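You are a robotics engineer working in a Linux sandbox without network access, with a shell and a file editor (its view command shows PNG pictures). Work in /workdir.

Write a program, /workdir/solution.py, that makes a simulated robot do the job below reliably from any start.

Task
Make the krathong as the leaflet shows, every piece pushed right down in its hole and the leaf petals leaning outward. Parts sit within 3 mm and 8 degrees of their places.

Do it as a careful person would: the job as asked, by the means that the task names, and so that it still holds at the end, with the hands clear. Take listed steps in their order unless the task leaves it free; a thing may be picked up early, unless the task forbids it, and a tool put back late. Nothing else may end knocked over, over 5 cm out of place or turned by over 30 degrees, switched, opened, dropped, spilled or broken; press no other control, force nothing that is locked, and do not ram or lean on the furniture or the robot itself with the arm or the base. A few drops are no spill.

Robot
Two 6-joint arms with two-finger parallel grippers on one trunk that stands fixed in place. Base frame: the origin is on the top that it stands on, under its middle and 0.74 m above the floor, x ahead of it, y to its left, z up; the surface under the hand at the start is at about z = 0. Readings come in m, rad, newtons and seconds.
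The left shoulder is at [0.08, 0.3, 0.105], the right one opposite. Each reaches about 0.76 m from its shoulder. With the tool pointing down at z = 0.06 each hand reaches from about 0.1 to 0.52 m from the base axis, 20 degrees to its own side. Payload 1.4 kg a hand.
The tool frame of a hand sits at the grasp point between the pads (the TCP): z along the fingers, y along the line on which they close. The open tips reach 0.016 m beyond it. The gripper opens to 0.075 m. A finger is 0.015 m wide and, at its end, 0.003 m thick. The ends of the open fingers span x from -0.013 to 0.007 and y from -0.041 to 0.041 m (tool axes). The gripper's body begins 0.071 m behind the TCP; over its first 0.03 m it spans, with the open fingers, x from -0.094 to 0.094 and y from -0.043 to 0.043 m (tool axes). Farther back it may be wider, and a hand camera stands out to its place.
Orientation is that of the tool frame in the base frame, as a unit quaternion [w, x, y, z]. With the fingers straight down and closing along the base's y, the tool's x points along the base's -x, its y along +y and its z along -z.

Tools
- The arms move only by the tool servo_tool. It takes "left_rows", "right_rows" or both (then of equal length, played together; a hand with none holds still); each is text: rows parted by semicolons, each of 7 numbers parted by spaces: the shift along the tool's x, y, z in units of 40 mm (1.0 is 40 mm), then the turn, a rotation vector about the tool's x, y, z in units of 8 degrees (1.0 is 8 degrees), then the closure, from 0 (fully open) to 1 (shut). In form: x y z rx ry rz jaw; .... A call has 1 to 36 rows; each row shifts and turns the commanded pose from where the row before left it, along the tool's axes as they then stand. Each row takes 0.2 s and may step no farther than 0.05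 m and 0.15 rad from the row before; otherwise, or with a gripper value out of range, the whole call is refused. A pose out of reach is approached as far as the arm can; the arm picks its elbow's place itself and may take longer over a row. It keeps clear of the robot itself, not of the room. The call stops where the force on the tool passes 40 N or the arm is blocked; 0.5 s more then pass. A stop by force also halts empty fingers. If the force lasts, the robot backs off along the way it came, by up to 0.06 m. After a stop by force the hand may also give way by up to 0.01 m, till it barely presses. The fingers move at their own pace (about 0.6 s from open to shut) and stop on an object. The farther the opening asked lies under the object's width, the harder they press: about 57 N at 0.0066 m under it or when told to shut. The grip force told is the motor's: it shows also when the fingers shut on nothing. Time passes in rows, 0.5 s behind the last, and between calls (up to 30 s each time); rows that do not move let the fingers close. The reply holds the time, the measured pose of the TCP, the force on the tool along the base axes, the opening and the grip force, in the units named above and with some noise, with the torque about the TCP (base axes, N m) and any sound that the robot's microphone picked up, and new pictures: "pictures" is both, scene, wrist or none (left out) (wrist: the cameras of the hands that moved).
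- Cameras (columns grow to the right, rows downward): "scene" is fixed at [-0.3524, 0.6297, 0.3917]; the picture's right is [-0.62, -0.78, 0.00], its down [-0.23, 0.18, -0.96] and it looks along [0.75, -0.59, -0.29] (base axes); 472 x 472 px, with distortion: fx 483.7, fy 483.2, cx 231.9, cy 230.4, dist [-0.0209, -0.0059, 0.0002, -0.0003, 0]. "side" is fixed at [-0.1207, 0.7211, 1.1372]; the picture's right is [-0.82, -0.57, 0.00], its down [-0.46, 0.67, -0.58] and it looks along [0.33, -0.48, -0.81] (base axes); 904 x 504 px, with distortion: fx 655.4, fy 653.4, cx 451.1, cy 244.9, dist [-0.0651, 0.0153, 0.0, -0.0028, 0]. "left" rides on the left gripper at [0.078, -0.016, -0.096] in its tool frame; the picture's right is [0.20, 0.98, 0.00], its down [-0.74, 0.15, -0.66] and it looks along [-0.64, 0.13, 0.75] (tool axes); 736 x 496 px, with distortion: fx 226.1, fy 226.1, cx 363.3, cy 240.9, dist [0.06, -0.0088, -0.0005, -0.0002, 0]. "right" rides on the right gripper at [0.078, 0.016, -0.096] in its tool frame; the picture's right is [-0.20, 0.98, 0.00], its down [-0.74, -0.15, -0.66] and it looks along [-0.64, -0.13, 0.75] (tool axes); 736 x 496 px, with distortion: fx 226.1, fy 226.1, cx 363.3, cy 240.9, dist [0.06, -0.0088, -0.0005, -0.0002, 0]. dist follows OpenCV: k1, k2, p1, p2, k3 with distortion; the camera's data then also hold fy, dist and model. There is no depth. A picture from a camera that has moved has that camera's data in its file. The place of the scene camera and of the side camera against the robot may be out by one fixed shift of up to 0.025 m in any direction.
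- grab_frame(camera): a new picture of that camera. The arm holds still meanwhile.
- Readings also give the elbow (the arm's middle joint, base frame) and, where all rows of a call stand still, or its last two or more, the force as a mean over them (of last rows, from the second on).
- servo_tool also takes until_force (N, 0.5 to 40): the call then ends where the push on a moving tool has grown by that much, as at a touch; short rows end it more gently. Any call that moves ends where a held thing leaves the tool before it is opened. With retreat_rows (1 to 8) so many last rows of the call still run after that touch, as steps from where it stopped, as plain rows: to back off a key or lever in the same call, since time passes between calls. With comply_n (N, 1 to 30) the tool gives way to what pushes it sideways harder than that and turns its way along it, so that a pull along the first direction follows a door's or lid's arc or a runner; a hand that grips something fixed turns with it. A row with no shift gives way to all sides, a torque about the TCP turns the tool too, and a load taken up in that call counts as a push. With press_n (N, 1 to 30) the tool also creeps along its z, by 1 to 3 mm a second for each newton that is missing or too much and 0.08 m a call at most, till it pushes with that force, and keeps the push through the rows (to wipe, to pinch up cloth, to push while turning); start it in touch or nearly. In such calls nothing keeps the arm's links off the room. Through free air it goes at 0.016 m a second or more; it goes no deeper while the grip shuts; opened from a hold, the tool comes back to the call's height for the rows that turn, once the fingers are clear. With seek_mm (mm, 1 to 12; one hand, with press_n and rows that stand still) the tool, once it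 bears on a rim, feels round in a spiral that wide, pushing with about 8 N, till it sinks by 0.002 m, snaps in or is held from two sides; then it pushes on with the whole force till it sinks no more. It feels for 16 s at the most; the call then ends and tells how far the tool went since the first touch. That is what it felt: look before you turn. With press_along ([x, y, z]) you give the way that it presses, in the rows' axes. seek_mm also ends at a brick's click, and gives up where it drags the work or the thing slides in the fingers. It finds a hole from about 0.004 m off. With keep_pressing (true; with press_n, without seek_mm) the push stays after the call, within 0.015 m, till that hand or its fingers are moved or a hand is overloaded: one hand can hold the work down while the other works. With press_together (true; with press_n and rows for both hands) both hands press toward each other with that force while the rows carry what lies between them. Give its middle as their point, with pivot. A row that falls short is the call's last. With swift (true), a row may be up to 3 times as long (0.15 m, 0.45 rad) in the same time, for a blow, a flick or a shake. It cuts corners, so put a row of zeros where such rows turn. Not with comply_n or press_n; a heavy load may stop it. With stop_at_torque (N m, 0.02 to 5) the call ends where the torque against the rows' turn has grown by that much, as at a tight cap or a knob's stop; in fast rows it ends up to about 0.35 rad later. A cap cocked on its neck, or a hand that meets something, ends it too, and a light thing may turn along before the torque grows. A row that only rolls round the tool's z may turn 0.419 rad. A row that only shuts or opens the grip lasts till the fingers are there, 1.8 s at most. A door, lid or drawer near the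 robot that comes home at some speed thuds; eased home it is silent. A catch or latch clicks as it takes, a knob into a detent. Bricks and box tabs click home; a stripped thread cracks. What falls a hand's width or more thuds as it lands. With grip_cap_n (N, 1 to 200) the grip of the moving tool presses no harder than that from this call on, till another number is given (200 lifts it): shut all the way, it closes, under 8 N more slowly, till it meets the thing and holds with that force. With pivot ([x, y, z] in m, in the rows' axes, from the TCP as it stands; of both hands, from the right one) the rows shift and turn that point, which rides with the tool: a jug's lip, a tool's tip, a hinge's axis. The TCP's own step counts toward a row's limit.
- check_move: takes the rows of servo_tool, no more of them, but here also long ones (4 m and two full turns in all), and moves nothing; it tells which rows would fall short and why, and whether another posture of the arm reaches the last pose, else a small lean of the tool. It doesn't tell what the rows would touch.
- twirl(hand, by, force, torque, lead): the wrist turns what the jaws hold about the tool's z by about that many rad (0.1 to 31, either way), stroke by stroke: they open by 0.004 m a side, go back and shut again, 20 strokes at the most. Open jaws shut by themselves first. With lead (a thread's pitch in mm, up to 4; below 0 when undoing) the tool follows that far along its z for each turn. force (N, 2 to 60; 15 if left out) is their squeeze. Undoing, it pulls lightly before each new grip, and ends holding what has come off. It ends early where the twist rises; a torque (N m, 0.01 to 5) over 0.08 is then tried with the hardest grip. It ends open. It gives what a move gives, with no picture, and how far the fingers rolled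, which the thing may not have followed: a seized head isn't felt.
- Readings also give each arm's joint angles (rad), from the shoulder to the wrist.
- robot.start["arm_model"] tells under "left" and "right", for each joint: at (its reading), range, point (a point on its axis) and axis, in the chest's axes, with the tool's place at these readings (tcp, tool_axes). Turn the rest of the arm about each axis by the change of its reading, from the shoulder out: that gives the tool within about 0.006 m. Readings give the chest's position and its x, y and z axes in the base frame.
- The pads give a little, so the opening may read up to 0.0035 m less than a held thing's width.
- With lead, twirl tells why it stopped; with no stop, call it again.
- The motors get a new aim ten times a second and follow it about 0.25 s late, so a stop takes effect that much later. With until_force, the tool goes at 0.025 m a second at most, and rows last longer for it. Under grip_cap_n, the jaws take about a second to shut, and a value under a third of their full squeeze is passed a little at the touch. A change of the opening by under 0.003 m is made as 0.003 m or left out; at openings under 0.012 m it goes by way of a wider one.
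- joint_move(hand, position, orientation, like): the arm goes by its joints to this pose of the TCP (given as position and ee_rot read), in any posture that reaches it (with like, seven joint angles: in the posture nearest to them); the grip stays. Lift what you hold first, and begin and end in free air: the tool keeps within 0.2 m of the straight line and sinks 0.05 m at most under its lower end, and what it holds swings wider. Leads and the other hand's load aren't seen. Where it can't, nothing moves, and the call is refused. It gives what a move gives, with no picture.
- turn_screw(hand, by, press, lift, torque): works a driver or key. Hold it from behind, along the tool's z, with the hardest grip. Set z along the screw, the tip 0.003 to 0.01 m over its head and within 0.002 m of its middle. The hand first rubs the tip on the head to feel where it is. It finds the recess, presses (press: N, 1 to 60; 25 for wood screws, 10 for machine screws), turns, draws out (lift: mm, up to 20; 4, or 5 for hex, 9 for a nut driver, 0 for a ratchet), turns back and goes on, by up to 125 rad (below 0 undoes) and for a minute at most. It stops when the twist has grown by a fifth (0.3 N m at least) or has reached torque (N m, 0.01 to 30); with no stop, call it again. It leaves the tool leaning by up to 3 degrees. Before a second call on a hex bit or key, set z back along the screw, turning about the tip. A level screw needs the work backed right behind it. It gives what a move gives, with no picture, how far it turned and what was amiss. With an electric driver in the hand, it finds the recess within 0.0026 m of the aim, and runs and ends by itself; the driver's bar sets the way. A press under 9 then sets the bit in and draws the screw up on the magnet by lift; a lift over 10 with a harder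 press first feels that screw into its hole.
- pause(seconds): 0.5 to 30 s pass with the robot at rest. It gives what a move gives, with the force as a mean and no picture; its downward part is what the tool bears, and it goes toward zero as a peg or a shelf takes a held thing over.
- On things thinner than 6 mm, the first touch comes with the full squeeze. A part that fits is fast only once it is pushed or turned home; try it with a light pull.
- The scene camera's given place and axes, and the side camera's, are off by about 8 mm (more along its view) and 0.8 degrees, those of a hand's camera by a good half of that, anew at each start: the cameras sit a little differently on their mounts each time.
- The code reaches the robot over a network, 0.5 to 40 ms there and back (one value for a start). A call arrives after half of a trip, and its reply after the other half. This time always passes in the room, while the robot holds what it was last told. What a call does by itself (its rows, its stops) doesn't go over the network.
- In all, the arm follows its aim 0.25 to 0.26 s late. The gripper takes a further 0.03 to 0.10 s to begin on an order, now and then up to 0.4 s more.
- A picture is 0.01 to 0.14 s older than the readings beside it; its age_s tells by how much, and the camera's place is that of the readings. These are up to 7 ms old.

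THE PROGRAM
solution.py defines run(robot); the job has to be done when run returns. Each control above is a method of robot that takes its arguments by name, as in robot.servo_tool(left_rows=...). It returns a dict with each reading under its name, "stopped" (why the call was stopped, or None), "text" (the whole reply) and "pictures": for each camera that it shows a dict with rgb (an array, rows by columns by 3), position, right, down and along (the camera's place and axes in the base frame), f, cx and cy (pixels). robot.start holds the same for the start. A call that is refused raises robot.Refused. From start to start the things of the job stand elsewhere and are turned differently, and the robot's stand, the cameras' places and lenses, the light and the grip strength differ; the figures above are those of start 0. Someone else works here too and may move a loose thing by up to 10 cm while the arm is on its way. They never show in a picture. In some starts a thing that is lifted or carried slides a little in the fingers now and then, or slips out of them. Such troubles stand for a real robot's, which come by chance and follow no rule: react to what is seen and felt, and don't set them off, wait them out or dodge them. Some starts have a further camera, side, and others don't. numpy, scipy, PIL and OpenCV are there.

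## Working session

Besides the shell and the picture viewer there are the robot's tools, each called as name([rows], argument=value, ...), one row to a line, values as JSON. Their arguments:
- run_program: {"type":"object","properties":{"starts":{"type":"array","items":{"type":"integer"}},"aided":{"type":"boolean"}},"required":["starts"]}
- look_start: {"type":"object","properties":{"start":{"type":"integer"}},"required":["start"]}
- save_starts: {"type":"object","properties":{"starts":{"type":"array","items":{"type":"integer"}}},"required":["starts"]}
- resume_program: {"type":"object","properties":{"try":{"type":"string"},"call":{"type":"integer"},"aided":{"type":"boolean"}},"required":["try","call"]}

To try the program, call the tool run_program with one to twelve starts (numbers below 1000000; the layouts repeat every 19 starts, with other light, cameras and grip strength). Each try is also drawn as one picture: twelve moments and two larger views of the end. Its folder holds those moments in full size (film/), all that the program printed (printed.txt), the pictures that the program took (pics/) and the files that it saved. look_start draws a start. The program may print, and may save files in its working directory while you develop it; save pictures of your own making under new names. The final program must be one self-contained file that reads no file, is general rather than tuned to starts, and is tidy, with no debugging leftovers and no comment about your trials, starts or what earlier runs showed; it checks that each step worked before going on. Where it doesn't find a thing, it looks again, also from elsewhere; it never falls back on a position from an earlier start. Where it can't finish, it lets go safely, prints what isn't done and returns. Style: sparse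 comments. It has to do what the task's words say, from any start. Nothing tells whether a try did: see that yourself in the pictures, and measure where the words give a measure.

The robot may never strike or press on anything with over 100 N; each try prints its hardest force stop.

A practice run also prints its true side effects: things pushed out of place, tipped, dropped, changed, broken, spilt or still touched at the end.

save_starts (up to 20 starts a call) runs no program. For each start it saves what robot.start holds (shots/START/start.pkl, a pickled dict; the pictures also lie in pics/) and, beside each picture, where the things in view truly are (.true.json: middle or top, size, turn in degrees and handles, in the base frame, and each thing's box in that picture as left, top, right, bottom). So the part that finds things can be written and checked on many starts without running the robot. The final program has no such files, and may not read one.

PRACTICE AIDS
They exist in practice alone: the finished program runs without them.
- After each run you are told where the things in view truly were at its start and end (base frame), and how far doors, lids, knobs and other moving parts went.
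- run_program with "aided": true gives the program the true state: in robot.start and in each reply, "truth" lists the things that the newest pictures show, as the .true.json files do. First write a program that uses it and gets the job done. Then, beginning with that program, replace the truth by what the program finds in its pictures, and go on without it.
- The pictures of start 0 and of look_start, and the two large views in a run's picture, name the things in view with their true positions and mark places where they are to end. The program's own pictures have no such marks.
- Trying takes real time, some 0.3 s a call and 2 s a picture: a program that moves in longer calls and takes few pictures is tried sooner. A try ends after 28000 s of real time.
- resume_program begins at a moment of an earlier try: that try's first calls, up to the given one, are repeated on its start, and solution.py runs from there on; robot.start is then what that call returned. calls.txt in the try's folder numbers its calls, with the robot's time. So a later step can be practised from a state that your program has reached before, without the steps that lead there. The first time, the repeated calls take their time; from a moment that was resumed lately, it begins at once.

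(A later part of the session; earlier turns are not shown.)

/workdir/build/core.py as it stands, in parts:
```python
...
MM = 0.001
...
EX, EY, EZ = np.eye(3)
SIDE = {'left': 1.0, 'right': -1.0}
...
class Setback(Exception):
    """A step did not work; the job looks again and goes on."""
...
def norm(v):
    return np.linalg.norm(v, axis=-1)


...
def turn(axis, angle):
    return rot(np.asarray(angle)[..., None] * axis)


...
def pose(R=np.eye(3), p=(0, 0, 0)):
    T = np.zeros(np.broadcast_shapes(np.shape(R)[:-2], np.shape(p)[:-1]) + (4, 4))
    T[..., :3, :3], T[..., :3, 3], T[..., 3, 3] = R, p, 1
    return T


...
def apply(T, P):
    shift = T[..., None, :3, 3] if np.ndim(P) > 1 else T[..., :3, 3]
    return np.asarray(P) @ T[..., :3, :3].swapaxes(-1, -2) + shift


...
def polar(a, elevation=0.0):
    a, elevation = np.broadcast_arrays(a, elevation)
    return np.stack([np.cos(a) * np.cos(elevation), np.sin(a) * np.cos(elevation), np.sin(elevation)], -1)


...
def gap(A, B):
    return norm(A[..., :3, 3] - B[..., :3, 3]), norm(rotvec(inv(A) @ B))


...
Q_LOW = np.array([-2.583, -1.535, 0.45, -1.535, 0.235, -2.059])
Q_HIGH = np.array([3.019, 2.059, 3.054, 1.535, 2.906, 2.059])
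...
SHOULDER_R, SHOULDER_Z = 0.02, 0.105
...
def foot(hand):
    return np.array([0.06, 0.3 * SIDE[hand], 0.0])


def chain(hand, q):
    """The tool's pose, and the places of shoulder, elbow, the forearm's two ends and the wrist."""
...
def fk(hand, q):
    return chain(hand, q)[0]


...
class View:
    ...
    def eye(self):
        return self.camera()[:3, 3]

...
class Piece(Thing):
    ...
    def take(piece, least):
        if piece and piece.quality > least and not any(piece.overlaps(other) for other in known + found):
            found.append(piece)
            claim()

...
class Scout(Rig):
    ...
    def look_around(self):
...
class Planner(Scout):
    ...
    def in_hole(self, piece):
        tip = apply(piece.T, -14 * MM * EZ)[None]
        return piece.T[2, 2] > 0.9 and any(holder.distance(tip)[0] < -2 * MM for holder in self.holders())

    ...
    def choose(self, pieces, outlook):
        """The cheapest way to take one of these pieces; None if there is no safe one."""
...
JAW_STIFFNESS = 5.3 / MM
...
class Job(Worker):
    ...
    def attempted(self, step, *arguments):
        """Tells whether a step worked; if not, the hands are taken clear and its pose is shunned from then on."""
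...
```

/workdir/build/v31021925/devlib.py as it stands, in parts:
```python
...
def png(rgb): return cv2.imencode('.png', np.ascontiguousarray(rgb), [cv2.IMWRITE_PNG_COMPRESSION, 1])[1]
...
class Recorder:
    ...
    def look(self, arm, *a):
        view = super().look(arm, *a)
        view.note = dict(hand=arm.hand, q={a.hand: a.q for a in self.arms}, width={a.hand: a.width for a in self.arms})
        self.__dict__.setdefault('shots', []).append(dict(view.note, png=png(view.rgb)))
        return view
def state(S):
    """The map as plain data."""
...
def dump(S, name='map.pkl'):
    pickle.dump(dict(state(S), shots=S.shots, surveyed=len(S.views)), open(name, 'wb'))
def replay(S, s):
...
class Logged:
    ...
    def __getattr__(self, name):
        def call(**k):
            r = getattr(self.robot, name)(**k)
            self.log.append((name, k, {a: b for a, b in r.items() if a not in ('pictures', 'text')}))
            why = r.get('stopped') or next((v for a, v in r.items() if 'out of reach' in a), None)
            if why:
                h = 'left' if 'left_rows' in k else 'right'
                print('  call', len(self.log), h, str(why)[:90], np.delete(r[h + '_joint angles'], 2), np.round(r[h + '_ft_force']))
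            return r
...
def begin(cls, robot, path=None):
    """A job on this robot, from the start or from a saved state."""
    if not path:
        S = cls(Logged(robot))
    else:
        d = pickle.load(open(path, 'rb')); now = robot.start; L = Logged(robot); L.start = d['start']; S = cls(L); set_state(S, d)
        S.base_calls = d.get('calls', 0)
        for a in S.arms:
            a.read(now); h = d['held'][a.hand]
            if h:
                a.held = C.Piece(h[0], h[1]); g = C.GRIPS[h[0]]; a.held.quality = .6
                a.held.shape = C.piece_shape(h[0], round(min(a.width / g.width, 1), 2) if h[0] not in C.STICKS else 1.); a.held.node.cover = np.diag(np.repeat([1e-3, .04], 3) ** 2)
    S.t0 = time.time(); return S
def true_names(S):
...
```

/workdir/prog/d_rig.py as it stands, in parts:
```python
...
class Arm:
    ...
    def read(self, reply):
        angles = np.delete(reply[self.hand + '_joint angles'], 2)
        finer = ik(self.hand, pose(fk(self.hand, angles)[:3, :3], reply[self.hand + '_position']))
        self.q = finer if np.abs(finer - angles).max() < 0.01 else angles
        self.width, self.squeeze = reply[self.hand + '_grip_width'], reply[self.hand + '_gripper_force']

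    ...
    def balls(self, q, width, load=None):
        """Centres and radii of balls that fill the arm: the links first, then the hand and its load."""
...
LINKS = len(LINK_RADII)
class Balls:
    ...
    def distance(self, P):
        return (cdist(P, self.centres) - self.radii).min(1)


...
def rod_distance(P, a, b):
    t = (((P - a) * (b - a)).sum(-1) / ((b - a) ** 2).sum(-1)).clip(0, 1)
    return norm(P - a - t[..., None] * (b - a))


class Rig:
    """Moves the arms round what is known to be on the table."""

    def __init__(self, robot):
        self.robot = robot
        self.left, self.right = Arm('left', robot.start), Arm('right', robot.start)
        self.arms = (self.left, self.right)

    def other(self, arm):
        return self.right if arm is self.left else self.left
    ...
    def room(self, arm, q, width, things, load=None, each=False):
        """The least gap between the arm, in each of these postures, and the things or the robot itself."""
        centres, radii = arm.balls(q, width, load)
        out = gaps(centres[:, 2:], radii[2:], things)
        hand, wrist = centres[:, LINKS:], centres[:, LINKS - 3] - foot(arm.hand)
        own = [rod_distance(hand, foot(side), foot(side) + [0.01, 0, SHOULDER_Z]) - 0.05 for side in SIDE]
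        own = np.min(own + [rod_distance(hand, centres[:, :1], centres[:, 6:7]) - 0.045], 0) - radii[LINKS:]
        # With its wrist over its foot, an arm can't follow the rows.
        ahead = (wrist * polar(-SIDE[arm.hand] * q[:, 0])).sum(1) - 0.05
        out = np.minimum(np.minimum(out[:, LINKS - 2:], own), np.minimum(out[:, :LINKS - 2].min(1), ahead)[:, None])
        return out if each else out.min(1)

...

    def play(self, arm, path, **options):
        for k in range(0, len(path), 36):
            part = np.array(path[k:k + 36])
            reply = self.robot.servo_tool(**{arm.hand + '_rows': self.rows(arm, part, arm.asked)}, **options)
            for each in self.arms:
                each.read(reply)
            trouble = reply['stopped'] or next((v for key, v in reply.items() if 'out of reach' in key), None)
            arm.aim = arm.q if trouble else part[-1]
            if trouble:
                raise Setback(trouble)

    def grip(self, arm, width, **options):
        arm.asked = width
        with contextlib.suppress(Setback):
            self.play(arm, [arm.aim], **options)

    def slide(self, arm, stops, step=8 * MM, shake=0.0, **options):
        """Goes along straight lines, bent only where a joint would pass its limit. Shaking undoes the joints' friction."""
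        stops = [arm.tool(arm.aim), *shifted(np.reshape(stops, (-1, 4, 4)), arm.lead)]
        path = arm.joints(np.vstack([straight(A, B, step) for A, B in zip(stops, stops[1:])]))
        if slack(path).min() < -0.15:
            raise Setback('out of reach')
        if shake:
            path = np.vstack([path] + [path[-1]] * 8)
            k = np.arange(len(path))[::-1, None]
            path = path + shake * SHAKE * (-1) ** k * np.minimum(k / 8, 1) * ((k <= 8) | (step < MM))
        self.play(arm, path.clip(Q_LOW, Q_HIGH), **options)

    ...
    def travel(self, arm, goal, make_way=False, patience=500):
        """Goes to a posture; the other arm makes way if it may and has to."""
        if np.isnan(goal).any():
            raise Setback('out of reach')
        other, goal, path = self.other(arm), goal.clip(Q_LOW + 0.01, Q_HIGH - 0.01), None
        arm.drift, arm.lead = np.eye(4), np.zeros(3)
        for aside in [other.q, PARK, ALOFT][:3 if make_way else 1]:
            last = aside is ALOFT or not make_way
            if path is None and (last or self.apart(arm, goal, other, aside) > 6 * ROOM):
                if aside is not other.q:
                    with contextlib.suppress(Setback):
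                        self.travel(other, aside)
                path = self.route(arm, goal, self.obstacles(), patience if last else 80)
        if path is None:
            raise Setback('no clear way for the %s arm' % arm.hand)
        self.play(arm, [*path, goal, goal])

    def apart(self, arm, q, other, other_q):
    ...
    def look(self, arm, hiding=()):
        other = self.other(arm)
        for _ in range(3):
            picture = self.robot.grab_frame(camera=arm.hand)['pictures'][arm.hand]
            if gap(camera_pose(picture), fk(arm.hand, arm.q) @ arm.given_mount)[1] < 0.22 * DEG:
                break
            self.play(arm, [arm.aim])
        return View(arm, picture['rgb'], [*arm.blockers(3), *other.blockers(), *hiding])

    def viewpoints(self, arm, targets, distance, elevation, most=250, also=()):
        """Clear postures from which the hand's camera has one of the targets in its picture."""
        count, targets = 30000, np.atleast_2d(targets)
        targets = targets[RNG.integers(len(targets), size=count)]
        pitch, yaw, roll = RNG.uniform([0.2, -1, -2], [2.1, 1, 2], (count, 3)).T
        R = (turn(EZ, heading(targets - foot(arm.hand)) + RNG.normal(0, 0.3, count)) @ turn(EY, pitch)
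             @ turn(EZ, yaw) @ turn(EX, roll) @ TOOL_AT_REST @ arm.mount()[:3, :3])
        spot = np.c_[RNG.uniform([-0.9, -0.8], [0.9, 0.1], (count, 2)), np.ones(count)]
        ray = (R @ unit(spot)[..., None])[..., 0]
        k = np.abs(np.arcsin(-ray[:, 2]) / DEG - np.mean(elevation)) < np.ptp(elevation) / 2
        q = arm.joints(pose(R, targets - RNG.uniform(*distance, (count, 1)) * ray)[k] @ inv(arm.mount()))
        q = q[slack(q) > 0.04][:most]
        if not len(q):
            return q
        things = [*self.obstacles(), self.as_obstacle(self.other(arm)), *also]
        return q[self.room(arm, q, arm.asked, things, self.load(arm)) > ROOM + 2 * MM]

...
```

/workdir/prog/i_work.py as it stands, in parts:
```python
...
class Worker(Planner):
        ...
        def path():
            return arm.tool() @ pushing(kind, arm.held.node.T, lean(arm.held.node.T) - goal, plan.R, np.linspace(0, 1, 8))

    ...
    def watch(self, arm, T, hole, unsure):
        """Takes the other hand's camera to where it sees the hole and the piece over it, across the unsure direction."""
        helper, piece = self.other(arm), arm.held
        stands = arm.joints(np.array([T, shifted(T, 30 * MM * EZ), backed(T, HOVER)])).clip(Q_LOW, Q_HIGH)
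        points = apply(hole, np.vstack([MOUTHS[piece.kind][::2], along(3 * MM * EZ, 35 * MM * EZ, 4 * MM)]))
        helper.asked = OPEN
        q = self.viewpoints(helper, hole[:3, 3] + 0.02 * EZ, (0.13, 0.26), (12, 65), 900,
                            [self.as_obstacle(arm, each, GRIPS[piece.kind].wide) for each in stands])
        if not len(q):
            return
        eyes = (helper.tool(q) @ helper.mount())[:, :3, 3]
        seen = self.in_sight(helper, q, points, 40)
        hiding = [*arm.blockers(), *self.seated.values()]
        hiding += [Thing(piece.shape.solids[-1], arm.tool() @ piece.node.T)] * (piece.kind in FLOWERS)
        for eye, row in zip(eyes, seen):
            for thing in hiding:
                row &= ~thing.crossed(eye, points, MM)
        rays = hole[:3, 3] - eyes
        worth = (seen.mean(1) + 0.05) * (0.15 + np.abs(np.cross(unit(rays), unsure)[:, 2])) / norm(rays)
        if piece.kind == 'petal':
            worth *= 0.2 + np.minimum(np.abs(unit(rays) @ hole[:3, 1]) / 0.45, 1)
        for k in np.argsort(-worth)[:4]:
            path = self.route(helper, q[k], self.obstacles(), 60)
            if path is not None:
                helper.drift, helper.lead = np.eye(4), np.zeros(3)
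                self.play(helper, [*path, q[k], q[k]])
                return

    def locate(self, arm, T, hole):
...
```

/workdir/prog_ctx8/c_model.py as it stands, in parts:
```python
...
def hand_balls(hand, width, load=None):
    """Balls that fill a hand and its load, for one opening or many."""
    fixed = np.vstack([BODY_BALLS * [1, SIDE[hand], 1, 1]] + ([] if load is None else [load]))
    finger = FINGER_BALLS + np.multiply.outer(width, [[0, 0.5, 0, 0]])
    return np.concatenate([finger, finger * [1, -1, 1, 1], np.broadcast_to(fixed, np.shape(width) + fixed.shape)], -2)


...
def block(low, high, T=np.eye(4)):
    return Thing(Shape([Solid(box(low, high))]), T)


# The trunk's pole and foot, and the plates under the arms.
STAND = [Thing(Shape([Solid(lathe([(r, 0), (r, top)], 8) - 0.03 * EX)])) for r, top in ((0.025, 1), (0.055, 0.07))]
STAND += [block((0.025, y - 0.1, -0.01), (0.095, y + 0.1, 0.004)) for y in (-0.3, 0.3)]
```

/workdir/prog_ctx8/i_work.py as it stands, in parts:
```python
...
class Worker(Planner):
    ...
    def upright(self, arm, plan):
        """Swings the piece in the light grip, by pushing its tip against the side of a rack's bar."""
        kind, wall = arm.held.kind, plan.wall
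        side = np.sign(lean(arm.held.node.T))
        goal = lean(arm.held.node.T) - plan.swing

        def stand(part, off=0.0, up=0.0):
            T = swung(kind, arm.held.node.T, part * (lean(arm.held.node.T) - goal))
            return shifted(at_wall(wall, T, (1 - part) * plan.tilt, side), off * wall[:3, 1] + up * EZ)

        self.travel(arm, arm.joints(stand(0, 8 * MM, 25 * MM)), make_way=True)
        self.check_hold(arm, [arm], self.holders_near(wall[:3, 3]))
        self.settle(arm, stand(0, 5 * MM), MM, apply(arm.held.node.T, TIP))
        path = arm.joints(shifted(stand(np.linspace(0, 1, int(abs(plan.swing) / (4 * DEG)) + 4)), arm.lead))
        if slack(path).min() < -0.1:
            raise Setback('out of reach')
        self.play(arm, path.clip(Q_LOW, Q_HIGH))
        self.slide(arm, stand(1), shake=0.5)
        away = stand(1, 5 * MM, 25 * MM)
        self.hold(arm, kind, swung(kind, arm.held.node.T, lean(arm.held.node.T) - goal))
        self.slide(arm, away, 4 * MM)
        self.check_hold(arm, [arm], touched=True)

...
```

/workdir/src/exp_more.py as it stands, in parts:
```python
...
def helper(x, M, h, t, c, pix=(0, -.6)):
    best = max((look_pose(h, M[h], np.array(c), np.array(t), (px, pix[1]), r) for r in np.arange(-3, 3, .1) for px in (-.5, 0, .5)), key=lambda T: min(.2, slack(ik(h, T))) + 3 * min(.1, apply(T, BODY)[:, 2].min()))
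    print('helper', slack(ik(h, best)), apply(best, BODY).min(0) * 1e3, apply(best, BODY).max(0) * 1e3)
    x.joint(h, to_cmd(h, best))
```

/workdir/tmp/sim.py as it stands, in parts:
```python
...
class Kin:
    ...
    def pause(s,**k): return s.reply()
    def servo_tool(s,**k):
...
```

```bash
cd /workdir && for s in 1 3 5 9 16; do echo "# s$s"; awk '/== pick (incense|candle)/{f=1} f' runs/036_start$s/log.txt | grep -v "fix-seated" | awk '/== inspect 1[89]/{exit} {print}' | sed -e 's/  */ /g' -e 's/fix inc //' -e 's/ sh[0-9].*//' -e 's/ dr [0-9. ]*hole/ h/' | grep -v "fix can" | cut -c1-120 | awk '/== pick incense/{g=1} g' | head -48; done | head -150
```

```text
# s1
1558 == pick incense [ 0.43 -0.33 0.07] tilt 2 by right lean -33 risk 0.1 cost 0.4 (4224 s)
1560 q0.69 moved [-0.6 -1.9 -0.0|-0.5 0.9 4.8] dr 1.5
1563 q0.50 moved [-0.2 -0.5 -0.1|-0.1 0.1 -3.2] dr 0.8
1568 closed incense True s3.7/55.8 p4.0/7.8
1571 q0.60 moved [-0.3 0.4 0.8|-11.0 1.5 -0.7] dr 0.0 w4.0 f7.2 l-22 
1572 == set incense in 17 by right lean -22 (4248 s)
1575 q0.62 moved [0.1 0.3 0.4|-0.2 -0.4 -0.5] h 35.9|1.3 tip [ 2. -2.3 19.4] s0.60 w4.0 f7.8 l-22
1578 q0.47 moved [-0.1 -1.9 4.6|0.3 -0.1 -0.5] h 40.1|0.9 tip [ 3.9 -1.8 23.5] s0.16 w4.0 f7.6 l-23
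1581 q0.52 moved [0.1 0.6 -5.9|1.1 -0.1 -0.3] h 34.0|0.5 tip [ 3. -1.7 17.5] s0.14 w4.0 f7.9 l-24
1587 q0.47 moved [-0.0 -0.1 0.0|0.7 -0.0 -0.3] h 21.7|0.2 tip [-0.2 1.5 5.3] s0.13 w4.0 f7.4 l-24
1592 q0.49 moved [-0.1 -1.1 0.1|0.7 -0.0 -0.4] h 13.1|0.2 tip [ 1.3 0.4 -3.4] s0.23 w4.0 f7.6 l-25
1595 q0.51 moved [-0.0 0.7 0.0|1.3 -0.1 -0.5] h 9.3|0.9 tip [ 2.5 0.4 -7.4] s0.25 w4.0 f7.8 l-26
1598 q0.49 moved [0.2 1.9 4.6|1.8 -0.1 -0.0] h 13.4|0.5 tip [ 2. 0.3 -3.2] s0.18 w4.3 f7.3 l-28
1599 ++ SEATED 17 incense
1603 == pick incense [ 0.43 -0.39 0.07] tilt 1 by right lean -31 risk 0.1 cost 0.4 (4343 s)
1605 q0.70 moved [0.4 -1.0 0.2|-1.2 0.6 -0.7] dr 1.1
1608 q0.66 moved [-0.0 -3.4 0.4|-1.1 0.1 -0.9] dr 0.4
1612 closed incense True s4.0/19.0 p4.0/18.4
1615 q0.65 moved [-0.0 1.3 2.6|-7.4 0.9 -0.7] dr 0.0 w4.0 f18.2 l-26 
1616 == set incense in 16 by right lean -26 (4362 s)
1619 q0.66 moved [0.2 0.4 0.3|-0.7 -0.2 -0.5] h 38.1|1.7 tip [ 0.5 2.9 21.7] s0.40 w4.0 f19.3 l-25
1622 q0.46 moved [0.0 -0.3 -0.3|0.2 -0.1 -0.5] h 37.5|1.5 tip [ 0.7 3. 21. ] s0.15 w4.0 f18.3 l-26
1625 q0.49 moved [0.1 0.1 0.0|-0.2 0.0 -0.5] h 37.5|1.6 tip [ 1. 2.9 21.1] s0.15 w4.0 f18.6 l-25
1628 q0.51 moved [0.0 0.1 0.0|-0.1 -0.0 -0.4] h 37.4|1.6 tip [ 1.2 2.8 20.9] s0.14 w4.0 f18.5 l-25
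1634 q0.55 moved [-0.2 -2.7 -0.6|-4.1 0.3 -0.4] h 22.6|4.7 tip [1.9 5.2 5.8] s0.20 w4.0 f18.3 l-21
1638 q0.52 moved [-0.0 0.0 0.1|-0.3 0.0 -0.1] h 21.2|1.4 tip [0.1 0.3 4.8] s0.16 w4.0 f18.8 l-21
1645 q0.59 moved [-0.2 -1.4 1.2|1.4 0.1 -0.2] h 17.5|1.3 tip [0.9 2.1 1. ] s0.20 w4.0 f18.7 l-22
1648 q0.60 moved [0.2 -0.5 -0.1|1.2 -0.2 -0.2] h 23.7|2.4 tip [0.8 1.9 7.2] s0.20 w4.0 f18.7 l-23
1653 q0.51 moved [-0.1 0.0 -0.1|-0.2 0.1 0.0] h 23.1|1.4 tip [-0.7 -0.5 6.7] s0.18 w4.0 f18.4 l-23
1660 q0.71 moved [-0.5 5.0 -1.4|11.6 -0.2 0.0] h 20.5|9.9 tip [-1.9 -5. 4.2] s0.12 w4.0 f18.0 l-35
1663 q0.80 moved [-0.0 0.3 0.1|0.3 -0.0 -0.1] h 23.7|10.2 tip [ 0.7 -9.6 6.4] s0.20 w4.0 f18.3 l-35
1669 q0.80 moved [0.1 0.6 0.2|0.6 0.1 -0.5] h 23.0|1.2 tip [ 0.5 -1.1 6.6] s0.15 w3.7 f17.8 l-36
1674 q0.80 moved [0.1 0.3 0.0|-0.0 0.1 -0.5] h 21.4|1.0 tip [0.4 0.4 5. ] s0.14 w3.7 f18.1 l-36
1679 q0.79 moved [0.1 0.6 0.0|0.2 -0.2 -0.1] h 11.7|1.2 tip [ 0.1 0.9 -4.7] s0.22 w3.7 f18.4 l-36
1682 q0.78 moved [-0.1 0.3 0.2|0.5 0.0 -0.6] h 0.9|1.1 tip [ -0.2 0.6 -15.7] s0.24 w3.7 f18.1 l-36
1683 ++ SEATED 16 incense
1687 == pick incense [ 0.44 -0.27 0.07] tilt 1 by right lean -33 risk 0.1 cost 0.5 (4720 s)
1689 q0.71 moved [-0.7 -1.6 -0.2|-0.1 0.8 -0.6] dr 1.3
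1694 q0.71 moved [0.1 -0.4 0.1|-0.2 0.2 2.0] dr 0.4
1698 closed incense True s4.5/6.6 p4.5/6.5
1701 q0.56 moved [-0.4 -0.5 2.0|-0.3 0.1 -0.6] dr 0.0 w4.5 f6.8 l-33 
1702 == set incense in 18 by right lean -33 (4743 s)
1704 q0.57 moved [0.2 0.6 0.2|-1.4 0.8 -0.7] h 30.3|2.1 tip [-6.2 0.3 13.3] s0.35 w4.5 f7.2 l-32
1707 q0.53 moved [-0.0 -1.9 -4.0|-2.5 0.4 -0.7] h 26.2|4.6 tip [-6.3 -2.3 9.2] s0.10 w4.5 f6.8 l-29
1713 q0.43 moved [0.1 -0.0 0.2|-0.1 -0.1 -0.4] h 22.4|1.1 tip [-0.7 -1.3 6. ] s0.11 w4.5 f6.9 l-29
1720 q0.41 moved [-0.3 -1.5 0.1|-2.1 -0.0 0.1] h 11.4|3.1 tip [-0.2 -1.3 -4.9] s0.21 w4.5 f6.4 l-27
1723 q0.49 moved [-0.8 -0.6 -8.1|-0.8 -2.3 -0.0] h 4.8|3.4 tip [ -0.8 -1.7 -20.9] s0.31 w4.5 f6.7 l-26
1724 ++ SEATED 18 incense
# s3
1125 == pick incense [ 0.4 -0.39 0.07] tilt 0 by right lean -31 risk 0.1 cost 0.4 (2871 s)
1127 q0.77 moved [0.3 -0.4 -0.0|-0.6 0.0 -1.9] dr 1.4
1131 q0.69 moved [-0.6 -1.2 0.2|-0.6 0.7 2.6] dr 0.3
1137 closed incense True s4.0/12.5 p4.0/12.1
1140 q0.73 moved [-0.1 -0.5 0.1|0.3 0.7 0.1] dr 0.0 w4.0 f11.6 l-33 
1141 == set incense in 18 by right lean -33 (2902 s)
1147 q0.51 moved [-0.3 0.1 8.4|-2.7 -3.0 -0.1] h 31.9|3.5 tip [ 4.8 -0.1 15.3] s2.35 w4.0 f11.7 l-31
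1150 q0.56 moved [-0.1 -0.6 -0.8|-1.4 0.1 0.1] h 31.2|4.3 tip [ 4.9 -1.1 14.6] s0.16 w4.0 f11.4 l-29
1156 q0.59 moved [-0.0 -0.2 -0.1|-0.3 0.1 0.0] h 16.5|1.5 tip [0.7 0.1 0.1] s0.14 w4.0 f8.8 l-29
1163 q0.60 moved [-0.0 -2.3 -0.2|-1.8 -0.1 0.2] h 10.2|2.0 tip [ 0.3 0.4 -6.3] s0.23 w4.0 f9.7 l-27
1166 q0.72 moved [1.6 -0.2 -2.2|-2.0 -3.8 0.8] h 4.2|4.6 tip [ 1.7 -1.6 -12.3] s0.19 w4.0 f9.4 l-25
1169 q0.57 moved [3.5 -2.9 5.0|-3.0 -3.9 0.9] h 9.3|4.9 tip [ 1.2 -1. -7. ] s0.27 w5.6 f10.9 l-22
1170 ++ SEATED 18 incense
1174 == pick incense [ 0.4 -0.33 0.07] tilt 1 by right lean -33 risk 0.1 cost 0.4 (3072 s)
1176 q0.38 moved [-0.6 -2.3 -0.4|0.7 -1.3 0.4] dr 0.7
1181 q0.52 moved [-0.4 -1.1 0.2|-1.7 -2.5 5.0] dr 0.3
1185 closed incense True s4.3/10.9 p4.3/10.0
1188 q0.66 moved [-0.6 -0.3 1.0|-1.9 1.4 0.1] dr 0.0 w4.3 f11.1 l-32 
1189 == set incense in 17 by right lean -32 (3101 s)
1192 q0.72 moved [0.3 0.1 0.1|-0.2 -0.1 0.2] h 26.9|0.4 tip [-2.1 7. 9.4] s0.41 w4.3 f11.1 l-32
1195 q0.69 moved [0.1 -1.2 -0.4|-0.4 -0.2 3.1] h 25.8|0.8 tip [-1.8 5.5 8.7] s0.16 w4.3 f10.8 l-31
1201 q0.63 moved [0.1 0.1 0.1|-0.3 0.1 4.2] h 22.1|0.4 tip [-0.2 1.5 5.7] s0.13 w4.3 f10.9 l-31
1205 q0.59 moved [-0.1 -0.4 0.8|-1.0 -0.0 2.0] h 12.7|1.1 tip [-0. -0.1 -3.7] s0.20 w4.3 f10.6 l-30
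1208 q0.68 moved [0.0 -0.2 -0.3|0.3 -1.1 1.1] h 0.7|0.8 tip [ 0.6 -0.4 -16.1] s0.26 w4.3 f11.1 l-31
1209 ++ SEATED 17 incense
1213 == pick incense [ 0.39 -0.45 0.07] tilt 1 by right lean -30 risk 0.1 cost 0.5 (3195 s)
1215 q0.82 moved [0.7 -1.4 0.0|-0.1 0.2 -0.2] dr 0.9
1220 q0.85 moved [0.1 0.1 0.1|-0.1 0.2 -0.9] dr 1.5
1227 closed incense True s4.0/51.0 p4.0/11.6
1230 q0.82 moved [0.1 0.7 2.1|-2.5 0.7 -0.2] dr 0.0 w4.0 f11.9 l-27 
1231 == set incense in 16 by right lean -27 (3228 s)
1234 q0.54 moved [-0.2 1.0 0.8|-1.5 -0.2 0.1] h 29.0|0.9 tip [-5.3 -7.4 11. ] s0.37 w4.0 f12.0 l-26
1241 q0.62 moved [-0.9 -4.0 -6.4|3.1 -0.6 0.2] h 21.6|2.3 tip [-3.7 -4.7 4.6] s0.09 w4.0 f11.8 l-29
1249 q0.57 moved [0.1 -0.0 0.1|0.1 -0.3 -0.1] h 21.2|0.3 tip [-1.6 -1.3 4.7] s0.10 w4.0 f11.9 l-29
1256 q0.56 moved [0.2 -0.1 3.9|0.0 0.6 -0.1] h 15.3|0.8 tip [ 0.1 -0.1 -1. ] s0.10 w4.3 f10.9 l-29
1259 q0.55 moved [0.1 -0.2 -0.1|0.9 -0.2 -0.5] h 23.2|1.4 tip [ 0.3 -1.5 6.8] s0.15 w4.3 f11.1 l-30
1264 q0.55 moved [-0.2 0.1 -0.0|-0.3 0.2 -0.4] h 21.9|0.4 tip [-1.1 -0.8 5.5] s0.12 w4.3 f11.0 l-29
1276 q0.54 moved [0.3 -0.1 0.2|-0.0 0.7 -0.4] h 12.1|1.1 tip [ 0.1 -0. -4.3] s0.17 w4.3 f11.2 l-29
1279 q0.55 moved [-0.0 0.6 0.4|-0.7 0.2 -0.2] h 0.9|0.9 tip [ -0.3 0.6 -15.7] s0.21 w4.3 f11.3 l-29
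1280 ++ SEATED 16 incense
# s5
1623 == pick incense [ 0.45 -0.42 0.07] tilt 3 by right lean -32 risk 0.1 cost 0.4 (3160 s)
1625 q0.81 moved [-0.6 -2.6 0.0|-0.2 0.6 -0.3] dr 1.9
1629 q0.65 moved [-1.2 -2.1 0.9|-0.6 -0.1 2.5] dr 0.7
1633 closed incense True s4.4/9.3 p4.4/8.9
1636 q0.81 moved [0.4 -1.5 0.9|-5.0 1.0 -0.3] dr 0.0 w4.4 f9.0 l-27 
1637 == set incense in 16 by right lean -27 (3189 s)
1640 q0.80 moved [0.1 -0.1 -0.0|-0.1 -0.1 -0.0] h 27.4|0.7 tip [-5.5 1.5 10.4] s0.30 w4.4 f8.6 l-27
1643 q0.58 moved [0.1 -0.8 -0.6|1.4 -0.1 -0.7] h 26.8|1.7 tip [-5.4 1.9 9.7] s0.16 w4.4 f9.6 l-29
1649 q0.62 moved [-0.1 -0.2 -0.1|-0.3 -0.1 -0.2] h 21.1|0.2 tip [-1.3 1.1 4.6] s0.15 w4.4 f9.3 l-29
1656 q0.62 moved [-0.2 -1.0 0.0|-0.5 0.2 -0.3] h 13.3|0.3 tip [ 0.5 1.1 -3.2] s0.21 w4.4 f9.1 l-28
1659 q0.75 moved [-0.8 1.0 1.9|8.8 -0.4 0.1] h 14.2|7.6 tip [-0. 0.5 -2.3] s0.10 w4.4 f9.5 l-37
1662 q0.51 moved [-0.9 -3.6 2.6|-7.6 1.1 -0.4] h 16.1|9.5 tip [ 4.9 14. -5.7] s0.50 w4.4 f8.0 l-29
1663 ++ SEATED 16 incense
1667 == pick incense [ 0.45 -0.36 0.07] tilt 1 by right lean -33 risk 0.1 cost 0.4 (3344 s)
1669 q0.60 moved [1.0 -1.8 0.1|-1.0 -0.5 -1.3] dr 1.3
1674 q0.64 moved [-0.8 -0.2 0.0|-0.1 1.8 7.9] dr 1.1
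1680 closed incense True s4.1/8.7 p4.1/8.3
1683 q0.55 moved [0.2 0.3 -0.1|-3.4 0.1 -0.8] dr 0.0 w4.1 f8.0 l-30 
1684 == set incense in 17 by right lean -30 (3375 s)
1692 q0.61 moved [-0.1 0.4 0.3|-0.7 -0.5 -1.4] h 30.3|0.8 tip [ 6.3 0.4 13.2] s0.30 w4.1 f8.2 l-29
1700 q0.53 moved [-0.2 -1.0 -0.9|-3.0 -1.1 -0.0] h 29.1|3.9 tip [ 7.1 2.1 11.9] s0.16 w4.1 f7.7 l-26
1711 q0.57 moved [0.0 0.1 0.1|-1.3 0.0 -0.6] h 21.0|1.0 tip [-0.3 -1. 4.6] s0.14 w4.1 f7.5 l-24
1723 q0.53 moved [0.4 -0.6 0.3|-3.1 -0.1 -0.1] h 12.1|3.1 tip [ 0.5 1.3 -4.3] s0.23 w4.1 f8.4 l-21
1731 q0.52 moved [0.6 -0.4 0.2|-2.1 -0.2 -0.0] h 12.0|3.8 tip [ 1.5 2.6 -4.5] s0.27 w4.4 f8.5 l-19
1744 q0.50 moved [0.4 -0.5 -0.3|-1.5 -0.2 -0.1] h 11.2|2.9 tip [ 0.6 1.5 -5.2] s0.23 w4.4 f8.7 l-18
1745 ++ SEATED 17 incense
1754 == pick incense [ 0.45 -0.48 0.07] tilt 3 by right lean -32 risk 0.1 cost 0.4 (3566 s)
1756 q0.58 moved [2.5 -2.2 0.2|-1.6 -1.1 -4.4] dr 1.3
1761 q0.76 moved [-2.2 -2.8 0.1|0.9 1.9 -0.2] dr 2.2
1765 closed incense True s3.9/56.6 p4.4/8.7
1768 q0.71 moved [1.0 0.9 0.3|1.9 0.2 0.0] dr 0.0 w4.4 f9.5 l-34 
1769 == set incense in 18 by right lean -34 (3592 s)
1772 q0.53 moved [-0.1 0.0 -0.0|-0.4 -0.3 -0.3] h 25.1|0.3 tip [-3.2 -7. 7.5] s0.63 w4.4 f8.6 l-33
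1775 q0.43 moved [-0.3 -2.1 2.4|-4.9 0.5 -0.2] h 27.9|4.8 tip [ -3.6 -10.5 9.8] s0.15 w4.4 f9.4 l-28
1783 q0.58 moved [-0.0 -0.0 -0.0|0.0 0.2 -0.1] h 27.8|4.6 tip [ -3.6 -10.7 9.6] s0.17 w4.4 f9.1 l-28
1789 q0.69 moved [-0.5 -3.4 -4.6|5.8 -0.6 -0.6] h 18.7|5.1 tip [-0.5 -3.9 1.6] s0.13 w4.4 f9.4 l-34
1800 q0.72 moved [-0.1 -0.0 0.1|0.1 0.1 -0.7] h 21.2|0.3 tip [-0.6 -0.1 4.8] s0.13 w4.4 f9.3 l-34
1815 q0.62 moved [0.1 -0.4 0.3|1.8 -0.1 -0.3] h 10.8|1.9 tip [-0.4 0.3 -5.6] s0.23 w4.4 f9.2 l-36
1828 q0.62 moved [0.3 -0.5 0.0|-0.1 -0.2 -0.3] h 0.9|0.5 tip [ -0.1 0.1 -17.3] s0.36 w4.4 f9.1 l-36
1829 ++ SEATED 18 incense
# s9
1404 == pick incense [ 0.44 -0.43 0.07] tilt 3 by right lean -40 risk 0.0 cost 0.5 (3556 s)
1406 q0.68 moved [-0.5 -3.2 0.4|-0.7 1.7 6.7] dr 1.2
1410 q0.56 moved [-0.1 0.5 0.5|0.1 0.2 4.1] dr 0.1
1414 closed incense True s4.2/12.0 p4.4/10.1
1419 q0.75 moved [0.6 -1.3 -0.3|-0.6 0.8 0.0] dr 0.0 w4.4 f10.6 l-40 
1420 == set incense in 18 by right lean -40 (3587 s)
1422 q0.54 moved [-0.0 0.1 0.0|0.1 -0.0 -0.6] h 33.8|0.7 tip [-2.8 3.2 17.2] s0.35 w4.2 f11.0 l-40
1425 q0.53 moved [-0.1 -1.2 -0.6|1.0 -0.0 -0.0] h 32.7|1.5 tip [-2.9 1.9 16.2] s0.17 w4.2 f10.7 l-41
1432 q0.55 moved [-0.0 -0.4 -0.2|0.1 -0.1 0.6] h 22.3|0.2 tip [-0.3 -0.4 5.9] s0.15 w4.2 f10.0 l-41
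1438 q0.55 moved [-0.5 0.2 1.4|2.8 2.9 0.3] h 13.0|4.3 tip [-1.4 1.7 -3.4] s0.22 w4.4 f10.3 l-44
1441 q0.60 moved [1.2 2.8 6.8|1.1 -2.2 0.6] h 11.0|1.3 tip [ 1.3 -1.5 -5.5] s1.08 w4.4 f10.5 l-45
1444 q0.56 moved [1.5 4.4 4.1|3.5 -1.6 0.8] h 12.1|1.5 tip [ 2. -2.1 -4.7] s0.90 w4.4 f10.5 l-48
1445 ++ SEATED 18 incense
1451 == pick incense [ 0.44 -0.49 0.07] tilt 2 by right lean -37 risk 0.1 cost 0.6 (3678 s)
1458 q0.70 moved [-0.3 -2.3 0.4|-1.8 0.4 -2.4] dr 1.5
1463 q0.76 moved [-1.1 -1.0 0.1|-0.4 0.4 -2.9] dr 1.0
1467 closed incense True s4.4/10.9 p4.4/10.9
1470 q0.79 moved [0.3 -0.6 0.4|-6.5 1.2 -0.2] dr 0.0 w4.4 f11.1 l-34 
```

```bash
cd /workdir && cp -r prog prog_ctx10 && python3 - <<'E'
import re
def sub(path, a, b, n=1):
    s=open(path).read(); assert s.count(a)>=1, (path,a[:50]); assert n!=1 or s.count(a)==1,(path,a[:50],s.count(a)); open(path,'w').write(s.replace(a,b))
p='prog/d_rig.py'
sub(p,"""        return (cdist(P, self.centres) - self.radii).min(1)
""","""        parts = np.array_split(P, len(P) // 4000 + 1)
        return np.concatenate([(cdist(part, self.centres) - self.radii).min(1) for part in parts])
""")
sub(p,"""class Rig:
""","""def own_gaps(hand, q, balls):
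    \"\"\"The gaps between a hand's balls and the zones round the robot's body, which it keeps out of by its readings.\"\"\"
    tool, points = chain(hand, q)
    P, R1 = apply(tool, balls[..., :3]), turn(EZ, -SIDE[hand] * q[:, 0])
    upper = apply(pose(R1 @ turn(EY, q[:, 1]), points[:, 0]), MM * np.array([[5, 0, 41], [-63, 0, 264]]))
    plate = np.abs(np.abs(P) - MM * np.array([61.5, 300, 0])) - MM * np.array([33.5, 102, 58])
    zones = [norm(plate.clip(0)) + plate.max(-1).clip(None, 0),
             norm(P - (foot(hand) + R1 @ (MM * np.array([16, 0, 101])))[:, None]) - 52 * MM,
             rod_distance(P, upper[:, :1], upper[:, 1:]) - 40 * MM,
             norm((P + 35 * MM * EX)[..., :2]) - 40 * MM, rod_distance(P, -0.01 * EX, 0.08 * EZ - 0.01 * EX) - 62 * MM]
    return np.min(zones, 0) - balls[..., 3] + 8 * MM * (balls[..., 3] > 20 * MM)


def shortfall(reply):
    return next((text for key, text in reply.items() if 'out of reach' in key or 'fall short' in key), None)


class Rig:
""")
sub(p,"""        hand, wrist = centres[:, LINKS:], centres[:, LINKS - 3] - foot(arm.hand)
        own = [rod_distance(hand, foot(side), foot(side) + [0.01, 0, SHOULDER_Z]) - 0.05 for side in SIDE]
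        own = np.min(own + [rod_distance(hand, centres[:, :1], centres[:, 6:7]) - 0.045], 0) - radii[LINKS:]
        # With its wrist over its foot, an arm can't follow the rows.
        ahead = (wrist * polar(-SIDE[arm.hand] * q[:, 0])).sum(1) - 0.05
""","""        own = own_gaps(arm.hand, q, hand_balls(arm.hand, width, load))
        # With its wrist over its foot, an arm can't follow the rows.
        ahead = ((centres[:, LINKS - 3] - foot(arm.hand)) * polar(-SIDE[arm.hand] * q[:, 0])).sum(1) - 0.05
""")
sub(p,"""    def play(self, arm, path, **options):
        for k in range(0, len(path), 36):
            part = np.array(path[k:k + 36])
            reply = self.robot.servo_tool(**{arm.hand + '_rows': self.rows(arm, part, arm.asked)}, **options)
            for each in self.arms:
                each.read(reply)
            trouble = reply['stopped'] or next((v for key, v in reply.items() if 'out of reach' in key), None)
            arm.aim = arm.q if trouble else part[-1]
            if trouble:
                raise Setback(trouble)

    def grip(self, arm, width, **options):
        arm.asked = width
        with contextlib.suppress(Setback):
            self.play(arm, [arm.aim], **options)
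""","""    def take(self, reply):
        for arm in self.arms:
            arm.read(reply)
        return reply

    def aim_anew(self, arm, q):
        \"\"\"Rows count from the robot's last aim; where that is in doubt, it is given outright.\"\"\"
        T = fk(arm.hand, q)
        quaternion = np.roll(Rotation.from_matrix(T[:3, :3]).as_quat(), 1)
        arm.aim = q
        with contextlib.suppress(self.robot.Refused):
            self.take(self.robot.joint_move(hand=arm.hand, position=T[:3, 3].tolist(), orientation=quaternion.tolist(),
                                            like=np.insert(q, 2, 0).tolist()))

    def play(self, arm, path):
        for k in range(0, len(path), 36):
            part, lag = np.array(path[k:k + 36]), (arm.aim - arm.q).clip(-0.015, 0.015)
            rows = {arm.hand + '_rows': self.rows(arm, part, arm.asked)}
            trouble = shortfall(self.robot.check_move(**rows))
            if trouble:
                raise Setback(trouble)
            reply = self.take(self.robot.servo_tool(**rows))
            arm.aim, trouble = part[-1], reply['stopped'] or shortfall(reply)
            if trouble:
                self.aim_anew(arm, (arm.q + lag).clip(Q_LOW, Q_HIGH))
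                raise Setback(trouble)

    def grip(self, arm, width, **options):
        arm.asked = width
        self.take(self.robot.servo_tool(**{arm.hand + '_rows': self.rows(arm, [arm.aim], width)}, **options))

    def run_through(self, arm, path):
        \"\"\"Follows a route through free air to its end.\"\"\"
        arm.drift, arm.lead = np.eye(4), np.zeros(3)
        self.play(arm, [*path, path[-1], path[-1]])
        far, wide = gap(fk(arm.hand, arm.aim), fk(arm.hand, arm.q))
        if far > 20 * MM or wide > 0.06:
            self.aim_anew(arm, arm.aim)
""")
sub(p,"""        self.play(arm, [*path, goal, goal])
""","""        self.run_through(arm, path)
""")
sub(p,"""            self.play(arm, [arm.aim])
        return View""","""            self.grip(arm, arm.asked)
        return View""")
sub(p,"def slide(self, arm, stops, step=8 * MM, shake=0.0, **options):","def slide(self, arm, stops, step=8 * MM, shake=0.0):")
sub(p,"self.play(arm, path.clip(Q_LOW, Q_HIGH), **options)","self.play(arm, path.clip(Q_LOW, Q_HIGH))")
p='prog/c_model.py'
sub(p,"""STAND += [block((0.025, y - 0.1, -0.01), (0.095, y + 0.1, 0.004)) for y in (-0.3, 0.3)]""",
"""STAND += [block((0.025, y - half, -0.01), (0.095, y + half, top))
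          for y in (-0.3, 0.3) for half, top in ((0.1, 0.004), (0.035, 0.06))]""")
sub(p,"# The trunk's pole and foot, and the plates under the arms.","# The trunk's pole and foot, and the arms' plates and feet.")
p='prog/i_work.py'
sub(p,"""                helper.drift, helper.lead = np.eye(4), np.zeros(3)
                self.play(helper, [*path, q[k], q[k]])
                return
""","""                return self.run_through(helper, path)
        return None
""")
sub(p,"""        if not len(q):
            return
        eyes = (helper""","""        if not len(q):
            return None
        eyes = (helper""")
E
grep -n "self.play\|\.play(" prog/*.py dev/devlib.py; cat tmp/hd.py | head -40; cat dev/guard.py | head -40
```

```text
prog/d_rig.py:209:        self.play(arm, [*path, path[-1], path[-1]])
prog/d_rig.py:224:        self.play(arm, path.clip(Q_LOW, Q_HIGH))
prog/g_scout.py:46:            self.play(arm, arm.q - np.outer(np.linspace(0.05, 0.45, 6), np.eye(6)[1]))
dev/devlib.py:88:        if self.robot.log and self.robot.log[-1][0] != 'servo_tool': self.play(self.left, [self.left.aim])
import sys,pickle,time,glob;sys.path[:0]=['/workdir/build','/workdir/tmp','/workdir/dev']
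from core import *;from devlib import *;from truth import start_truth
from mont import mont
def load(n,cls=None,views=True): return restore(n if isinstance(n,str) else sorted(glob.glob(f'/workdir/runs/*_start{n}/map.pkl'))[-1],cls,views)
def ortho(views,z,x0,x1,y0,y1,step):
    X,Y=np.meshgrid(np.arange(x1,x0,-step),np.arange(y1,y0,-step),indexing='ij');P=np.stack([X,Y,0*X+z],-1).reshape(-1,3)
    st=[]
    for v in views:
        ok=v.sees(P)&(norm(P-v.eye())<.6);c=np.full((len(P),3),np.nan,np.float32);c[ok]=v.colour(v.pixel(P[ok]));st.append(c)
    import warnings;warnings.simplefilter('ignore')
    return np.nan_to_num(np.nanmedian(st,0)).reshape(X.shape+(3,)).clip(0,255).astype(np.uint8)[...,::-1].copy()
def draw(view,things,scale=1,gamma=.7,reach=2):
    im=cv2.resize((255*((view.rgb*view.arm.gains)/255.).clip(0,1)**gamma).astype(np.uint8)[...,::-1],None,fx=scale,fy=scale,interpolation=cv2.INTER_CUBIC)
    for t in things:
        m=match(view,t,things,reach)
        if m is None: continue
        for u,w,e in zip((view.pixel(apply(t.T,m.P))+.5)*scale-.5,m.weight,m.miss): cv2.circle(im,(int(u[0]*16),int(u[1]*16)),14,(255,255,0) if w>.3 and abs(e)<1.2 else (0,0,255),-1,cv2.LINE_AA,4)
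    return im
def crop(view,things,t,half=.06,n=300,gamma=.7):
    C=view.camera();d=np.asarray(t)-C[:3,3];R=frame(d,np.cross(d,EZ+[1e-3,0,0]));g=np.linspace(-half,half,n);X_,Y_=np.meshgrid(g,g)
    W=np.asarray(t)+X_[...,None]*R[:,0]+Y_[...,None]*R[:,1]
    im=cv2.remap(np.ascontiguousarray((view.rgb*view.arm.gains)[...,::-1]).astype(np.float32),view.pixel(W).astype(np.float32),None,cv2.INTER_CUBIC)
    im=(255*(im.clip(0,255)/255.)**gamma).astype(np.uint8);ff=norm(d)*(n-1)/2/half
    for tg in things:
        m=match(view,tg,things,2)
        if m is None: continue
        p=(apply(tg.T,m.P)-C[:3,3])@R;uv=p[:,:2]/p[:,2:]*ff+(n-1)/2
        for u,w,e in zip(uv,m.weight,m.miss):
            if np.abs(u).max()<3000: cv2.circle(im,(int(round(u[0]*16)),int(round(u[1]*16))),16,(255,255,0) if w>.3 and abs(e)<1.2 else (0,0,255),-1,cv2.LINE_AA,4)
    return im
def tile(ims,cols,name='/workdir/tmp/m.png'):
    ims=list(ims)
    while len(ims)%cols: ims.append(ims[0]*0)
    cv2.imwrite(name,np.vstack([np.hstack(ims[k:k+cols]) for k in range(0,len(ims),cols)]))
def top(S,st=.002,views=None):
    im=ortho(views or S.views[::2],.008,0,.75,-.75,.7,st);px=lambda P:np.int32(np.c_[(.7-P[:,1])/st,(.75-P[:,0])/st])
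    for t in S.obstacles():
        for so in t.shape.solids:
            P=apply(t.T,so.points)
            if t in S.backdrop: P=P[P[:,2]<.02] if (P[:,2]<.02).sum()>2 and abs(t.T[2,2])>.99 else P[so.points[:,2]>-.01]
from devlib import *
from core import *
from scipy.spatial.transform import Rotation as Rot
def run(robot):
    S=Rig(robot);arm=S.left;out=[];t0=time.time()
    # joint_move as a way to set the command
    def lag(tag):
        T=fk('left',arm.q);A=fk('left',arm.aim);print(tag,np.round(1e3*(T[:3,3]-A[:3,3]),1),np.round(1e3*(arm.q-arm.aim)))
    S.obstacles=lambda:STAND+[block((.1,-.7,0),(.7,.7,.12))]
    S.slide(arm,arm.tool(S.raised(arm,arm.q,.1)))
    for k in range(3):
        S.travel(arm,PARK);S.slide(arm,arm.tool(PARK),shake=.8);lag('park')
        goal=PARK+[0,0,0,0,0,0]+RNG.normal(0,.02,6)*(k==2);T=fk('left',goal);t=S.robot.pause(seconds=.5)['time_s']
        r=robot.joint_move(hand='left',position=list(T[:3,3]),orientation=list(np.roll(Rot.from_matrix(T[:3,:3]).as_quat(),1)),like=list(np.insert(goal,2,0)))
        arm.read(r);arm.aim=goal;lag('jm %.1f s'%(r['time_s']-t));S.slide(arm,arm.tool(goal),shake=.8);lag('shaken')
        S.travel(arm,np.array([1.2,.3,1.2,.9,1.2,1.]));S.slide(arm,arm.tool(arm.aim),shake=.8);lag('far')
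    print(r['text'][-300:])
    S.travel(arm,np.array([0,-.2,1.7,.9,1.57,0]))
    def mine(q):
        c,rad=arm.balls(q,.05);hand=c[:,LINKS:]
        own=[rod_distance(hand,foot(s),foot(s)+[.01,0,SHOULDER_Z])-.05 for s in SIDE]+[rod_distance(hand,c[:,:1],c[:,6:7])-.045]
        g=np.min([t.distance(c[:,2:].reshape(-1,3)).reshape(len(q),-1)-rad[2:] for t in STAND[:2]],0).min(1)
        return np.minimum((np.min(own,0)-rad[LINKS:]).min(1),g),(hand[...,2]-rad[LINKS:]).min(1)
    Q=RNG.uniform([-2.2,-1.4,1.2,-.8,.3,-2],[2.3,1.0,3.0,1.5,2.85,2],(40000,6));g,low=np.concatenate([np.array(mine(Q[k:k+1000])) for k in range(0,len(Q),1000)],1)
    w=chain('left',Q)[1][:,4]-foot('left');ok=(low>0)&((w*polar(-Q[:,0])).sum(1)>.05)&(fk('left',Q)[:,2,2]<0.1)
    B=Q[ok&(g<0)&(g>-.025)];A=Q[ok&(g>.045)&(g<.09)];print(len(A),len(B))
    for n in range(900):
        b=B[RNG.integers(len(B))];a=A[np.argsort(np.abs(A-b)@LEVERS)[RNG.integers(3)]];width=RNG.choice([0,.025,.05,.075])
        first=np.array([arm.aim+(a-arm.aim)*s for s in (.25,.5,.75)])
        path=np.vstack([first,a+(b-a)*np.linspace(0,1,33)[:,None]])
        try: r=robot.check_move(left_rows=S.rows(arm,path,width))
        except robot.Refused as e: print(e);continue
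        out.append((path,width,{k:v for k,v in r.items() if k not in ('text','pictures')}))
        if n<3: print(str(out[-1][2])[:400])
    pickle.dump(out,open('guard.pkl','wb'));print(time.time()-t0)
```

```bash
cd /workdir && python3 - <<'E'
s=open('dev/devlib.py').read()
s=s.replace("""        self.__dict__.setdefault('shots', []).append(dict(view.note, png=png(view.rgb)))
""","""        if not getattr(self, 'mapped', False): self.__dict__.setdefault('shots', []).append(dict(view.note, png=png(view.rgb)))
""")
s=s.replace("""    pickle.dump(dict(state(S), shots=S.shots, surveyed=len(S.views)), open(name, 'wb'))""","""    pickle.dump(dict(state(S), shots=S.shots, surveyed=len(S.views)), open(name, 'wb')); S.mapped = True; S.shots = []""")
s=s.replace("self.play(self.left, [self.left.aim])","self.grip(self.left, self.left.asked)")
s=s.replace("""            why = r.get('stopped') or next((v for a, v in r.items() if 'out of reach' in a), None)
            if why:""","""            why = r.get('stopped') or next((v for a, v in r.items() if 'out of reach' in a), None)
            if name == 'joint_move': print('  call', len(self.log), 'joint_move', k['hand'])
            if why and name == 'servo_tool':""")
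s=s.replace("    S.t0 = time.time(); return S","    S.t0 = time.time(); S.mapped = bool(path); return S")
open('dev/devlib.py','w').write(s)
E
cat > dev/closings.py <<'E'
from devlib import *
from core import *
class Dev(Tracer, Job):
    rec = []
    def close(self, arm, piece):
        kind = piece.kind; rng = np.random.default_rng(len(self.rec) + int(time.time()) % 1000); h = arm.hand
        for n in range(14):
            w0 = {'marigold': rng.uniform(42, 47), 'amaranth': rng.uniform(31.5, 36), 'petal': rng.uniform(51, 57)}[kind] * MM
            cap = {'marigold': rng.choice([1, 2]), 'amaranth': 1, 'petal': rng.choice([2, 3])}[kind]
            self.grip(arm, w0 + 4 * MM, grip_cap_n=200); self.grip(arm, w0); row = [arm.width]; n0 = len(self.robot.log)
            self.grip(arm, 0, grip_cap_n=int(cap))
            if arm.squeeze > cap + 1: arm.read(self.robot.pause(seconds=0.5))
            self.grip(arm, arm.width - arm.squeeze / JAW_STIFFNESS + 1.4 * MM)
            self.grip(arm, arm.asked); self.grip(arm, arm.asked)
            L = self.robot.log[n0 - 1:]
            self.rec.append((kind, id(piece), w0, cap, [(c[0][0], c[2][h + '_grip_width'], c[2][h + '_gripper_force'], c[2]['time_s']) for c in L]))
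        pickle.dump(self.rec, open('closings.pkl', 'wb'))
        return False
def run(robot):
    S = begin(Dev, robot); S.look_around(); S.mapped = True
    for kind in ('marigold', 'amaranth', 'petal'):
        outlook = S.outlook(kind)
        for piece in [p for p in S.loose if p.kind == kind and p.sure and (S.in_hole(p) or kind == 'petal')][:3]:
            plan = S.choose([piece], outlook)
            if plan and plan.risk < 3:
                S.attempted(S.pick, plan); piece.quality = .9; S.failed = []
    pickle.dump(S.robot.log, open('calls.pkl', 'wb')); print(len(S.rec), 'closings')
E
./mk.sh dev/closings.py
```

```text
v31023820
```

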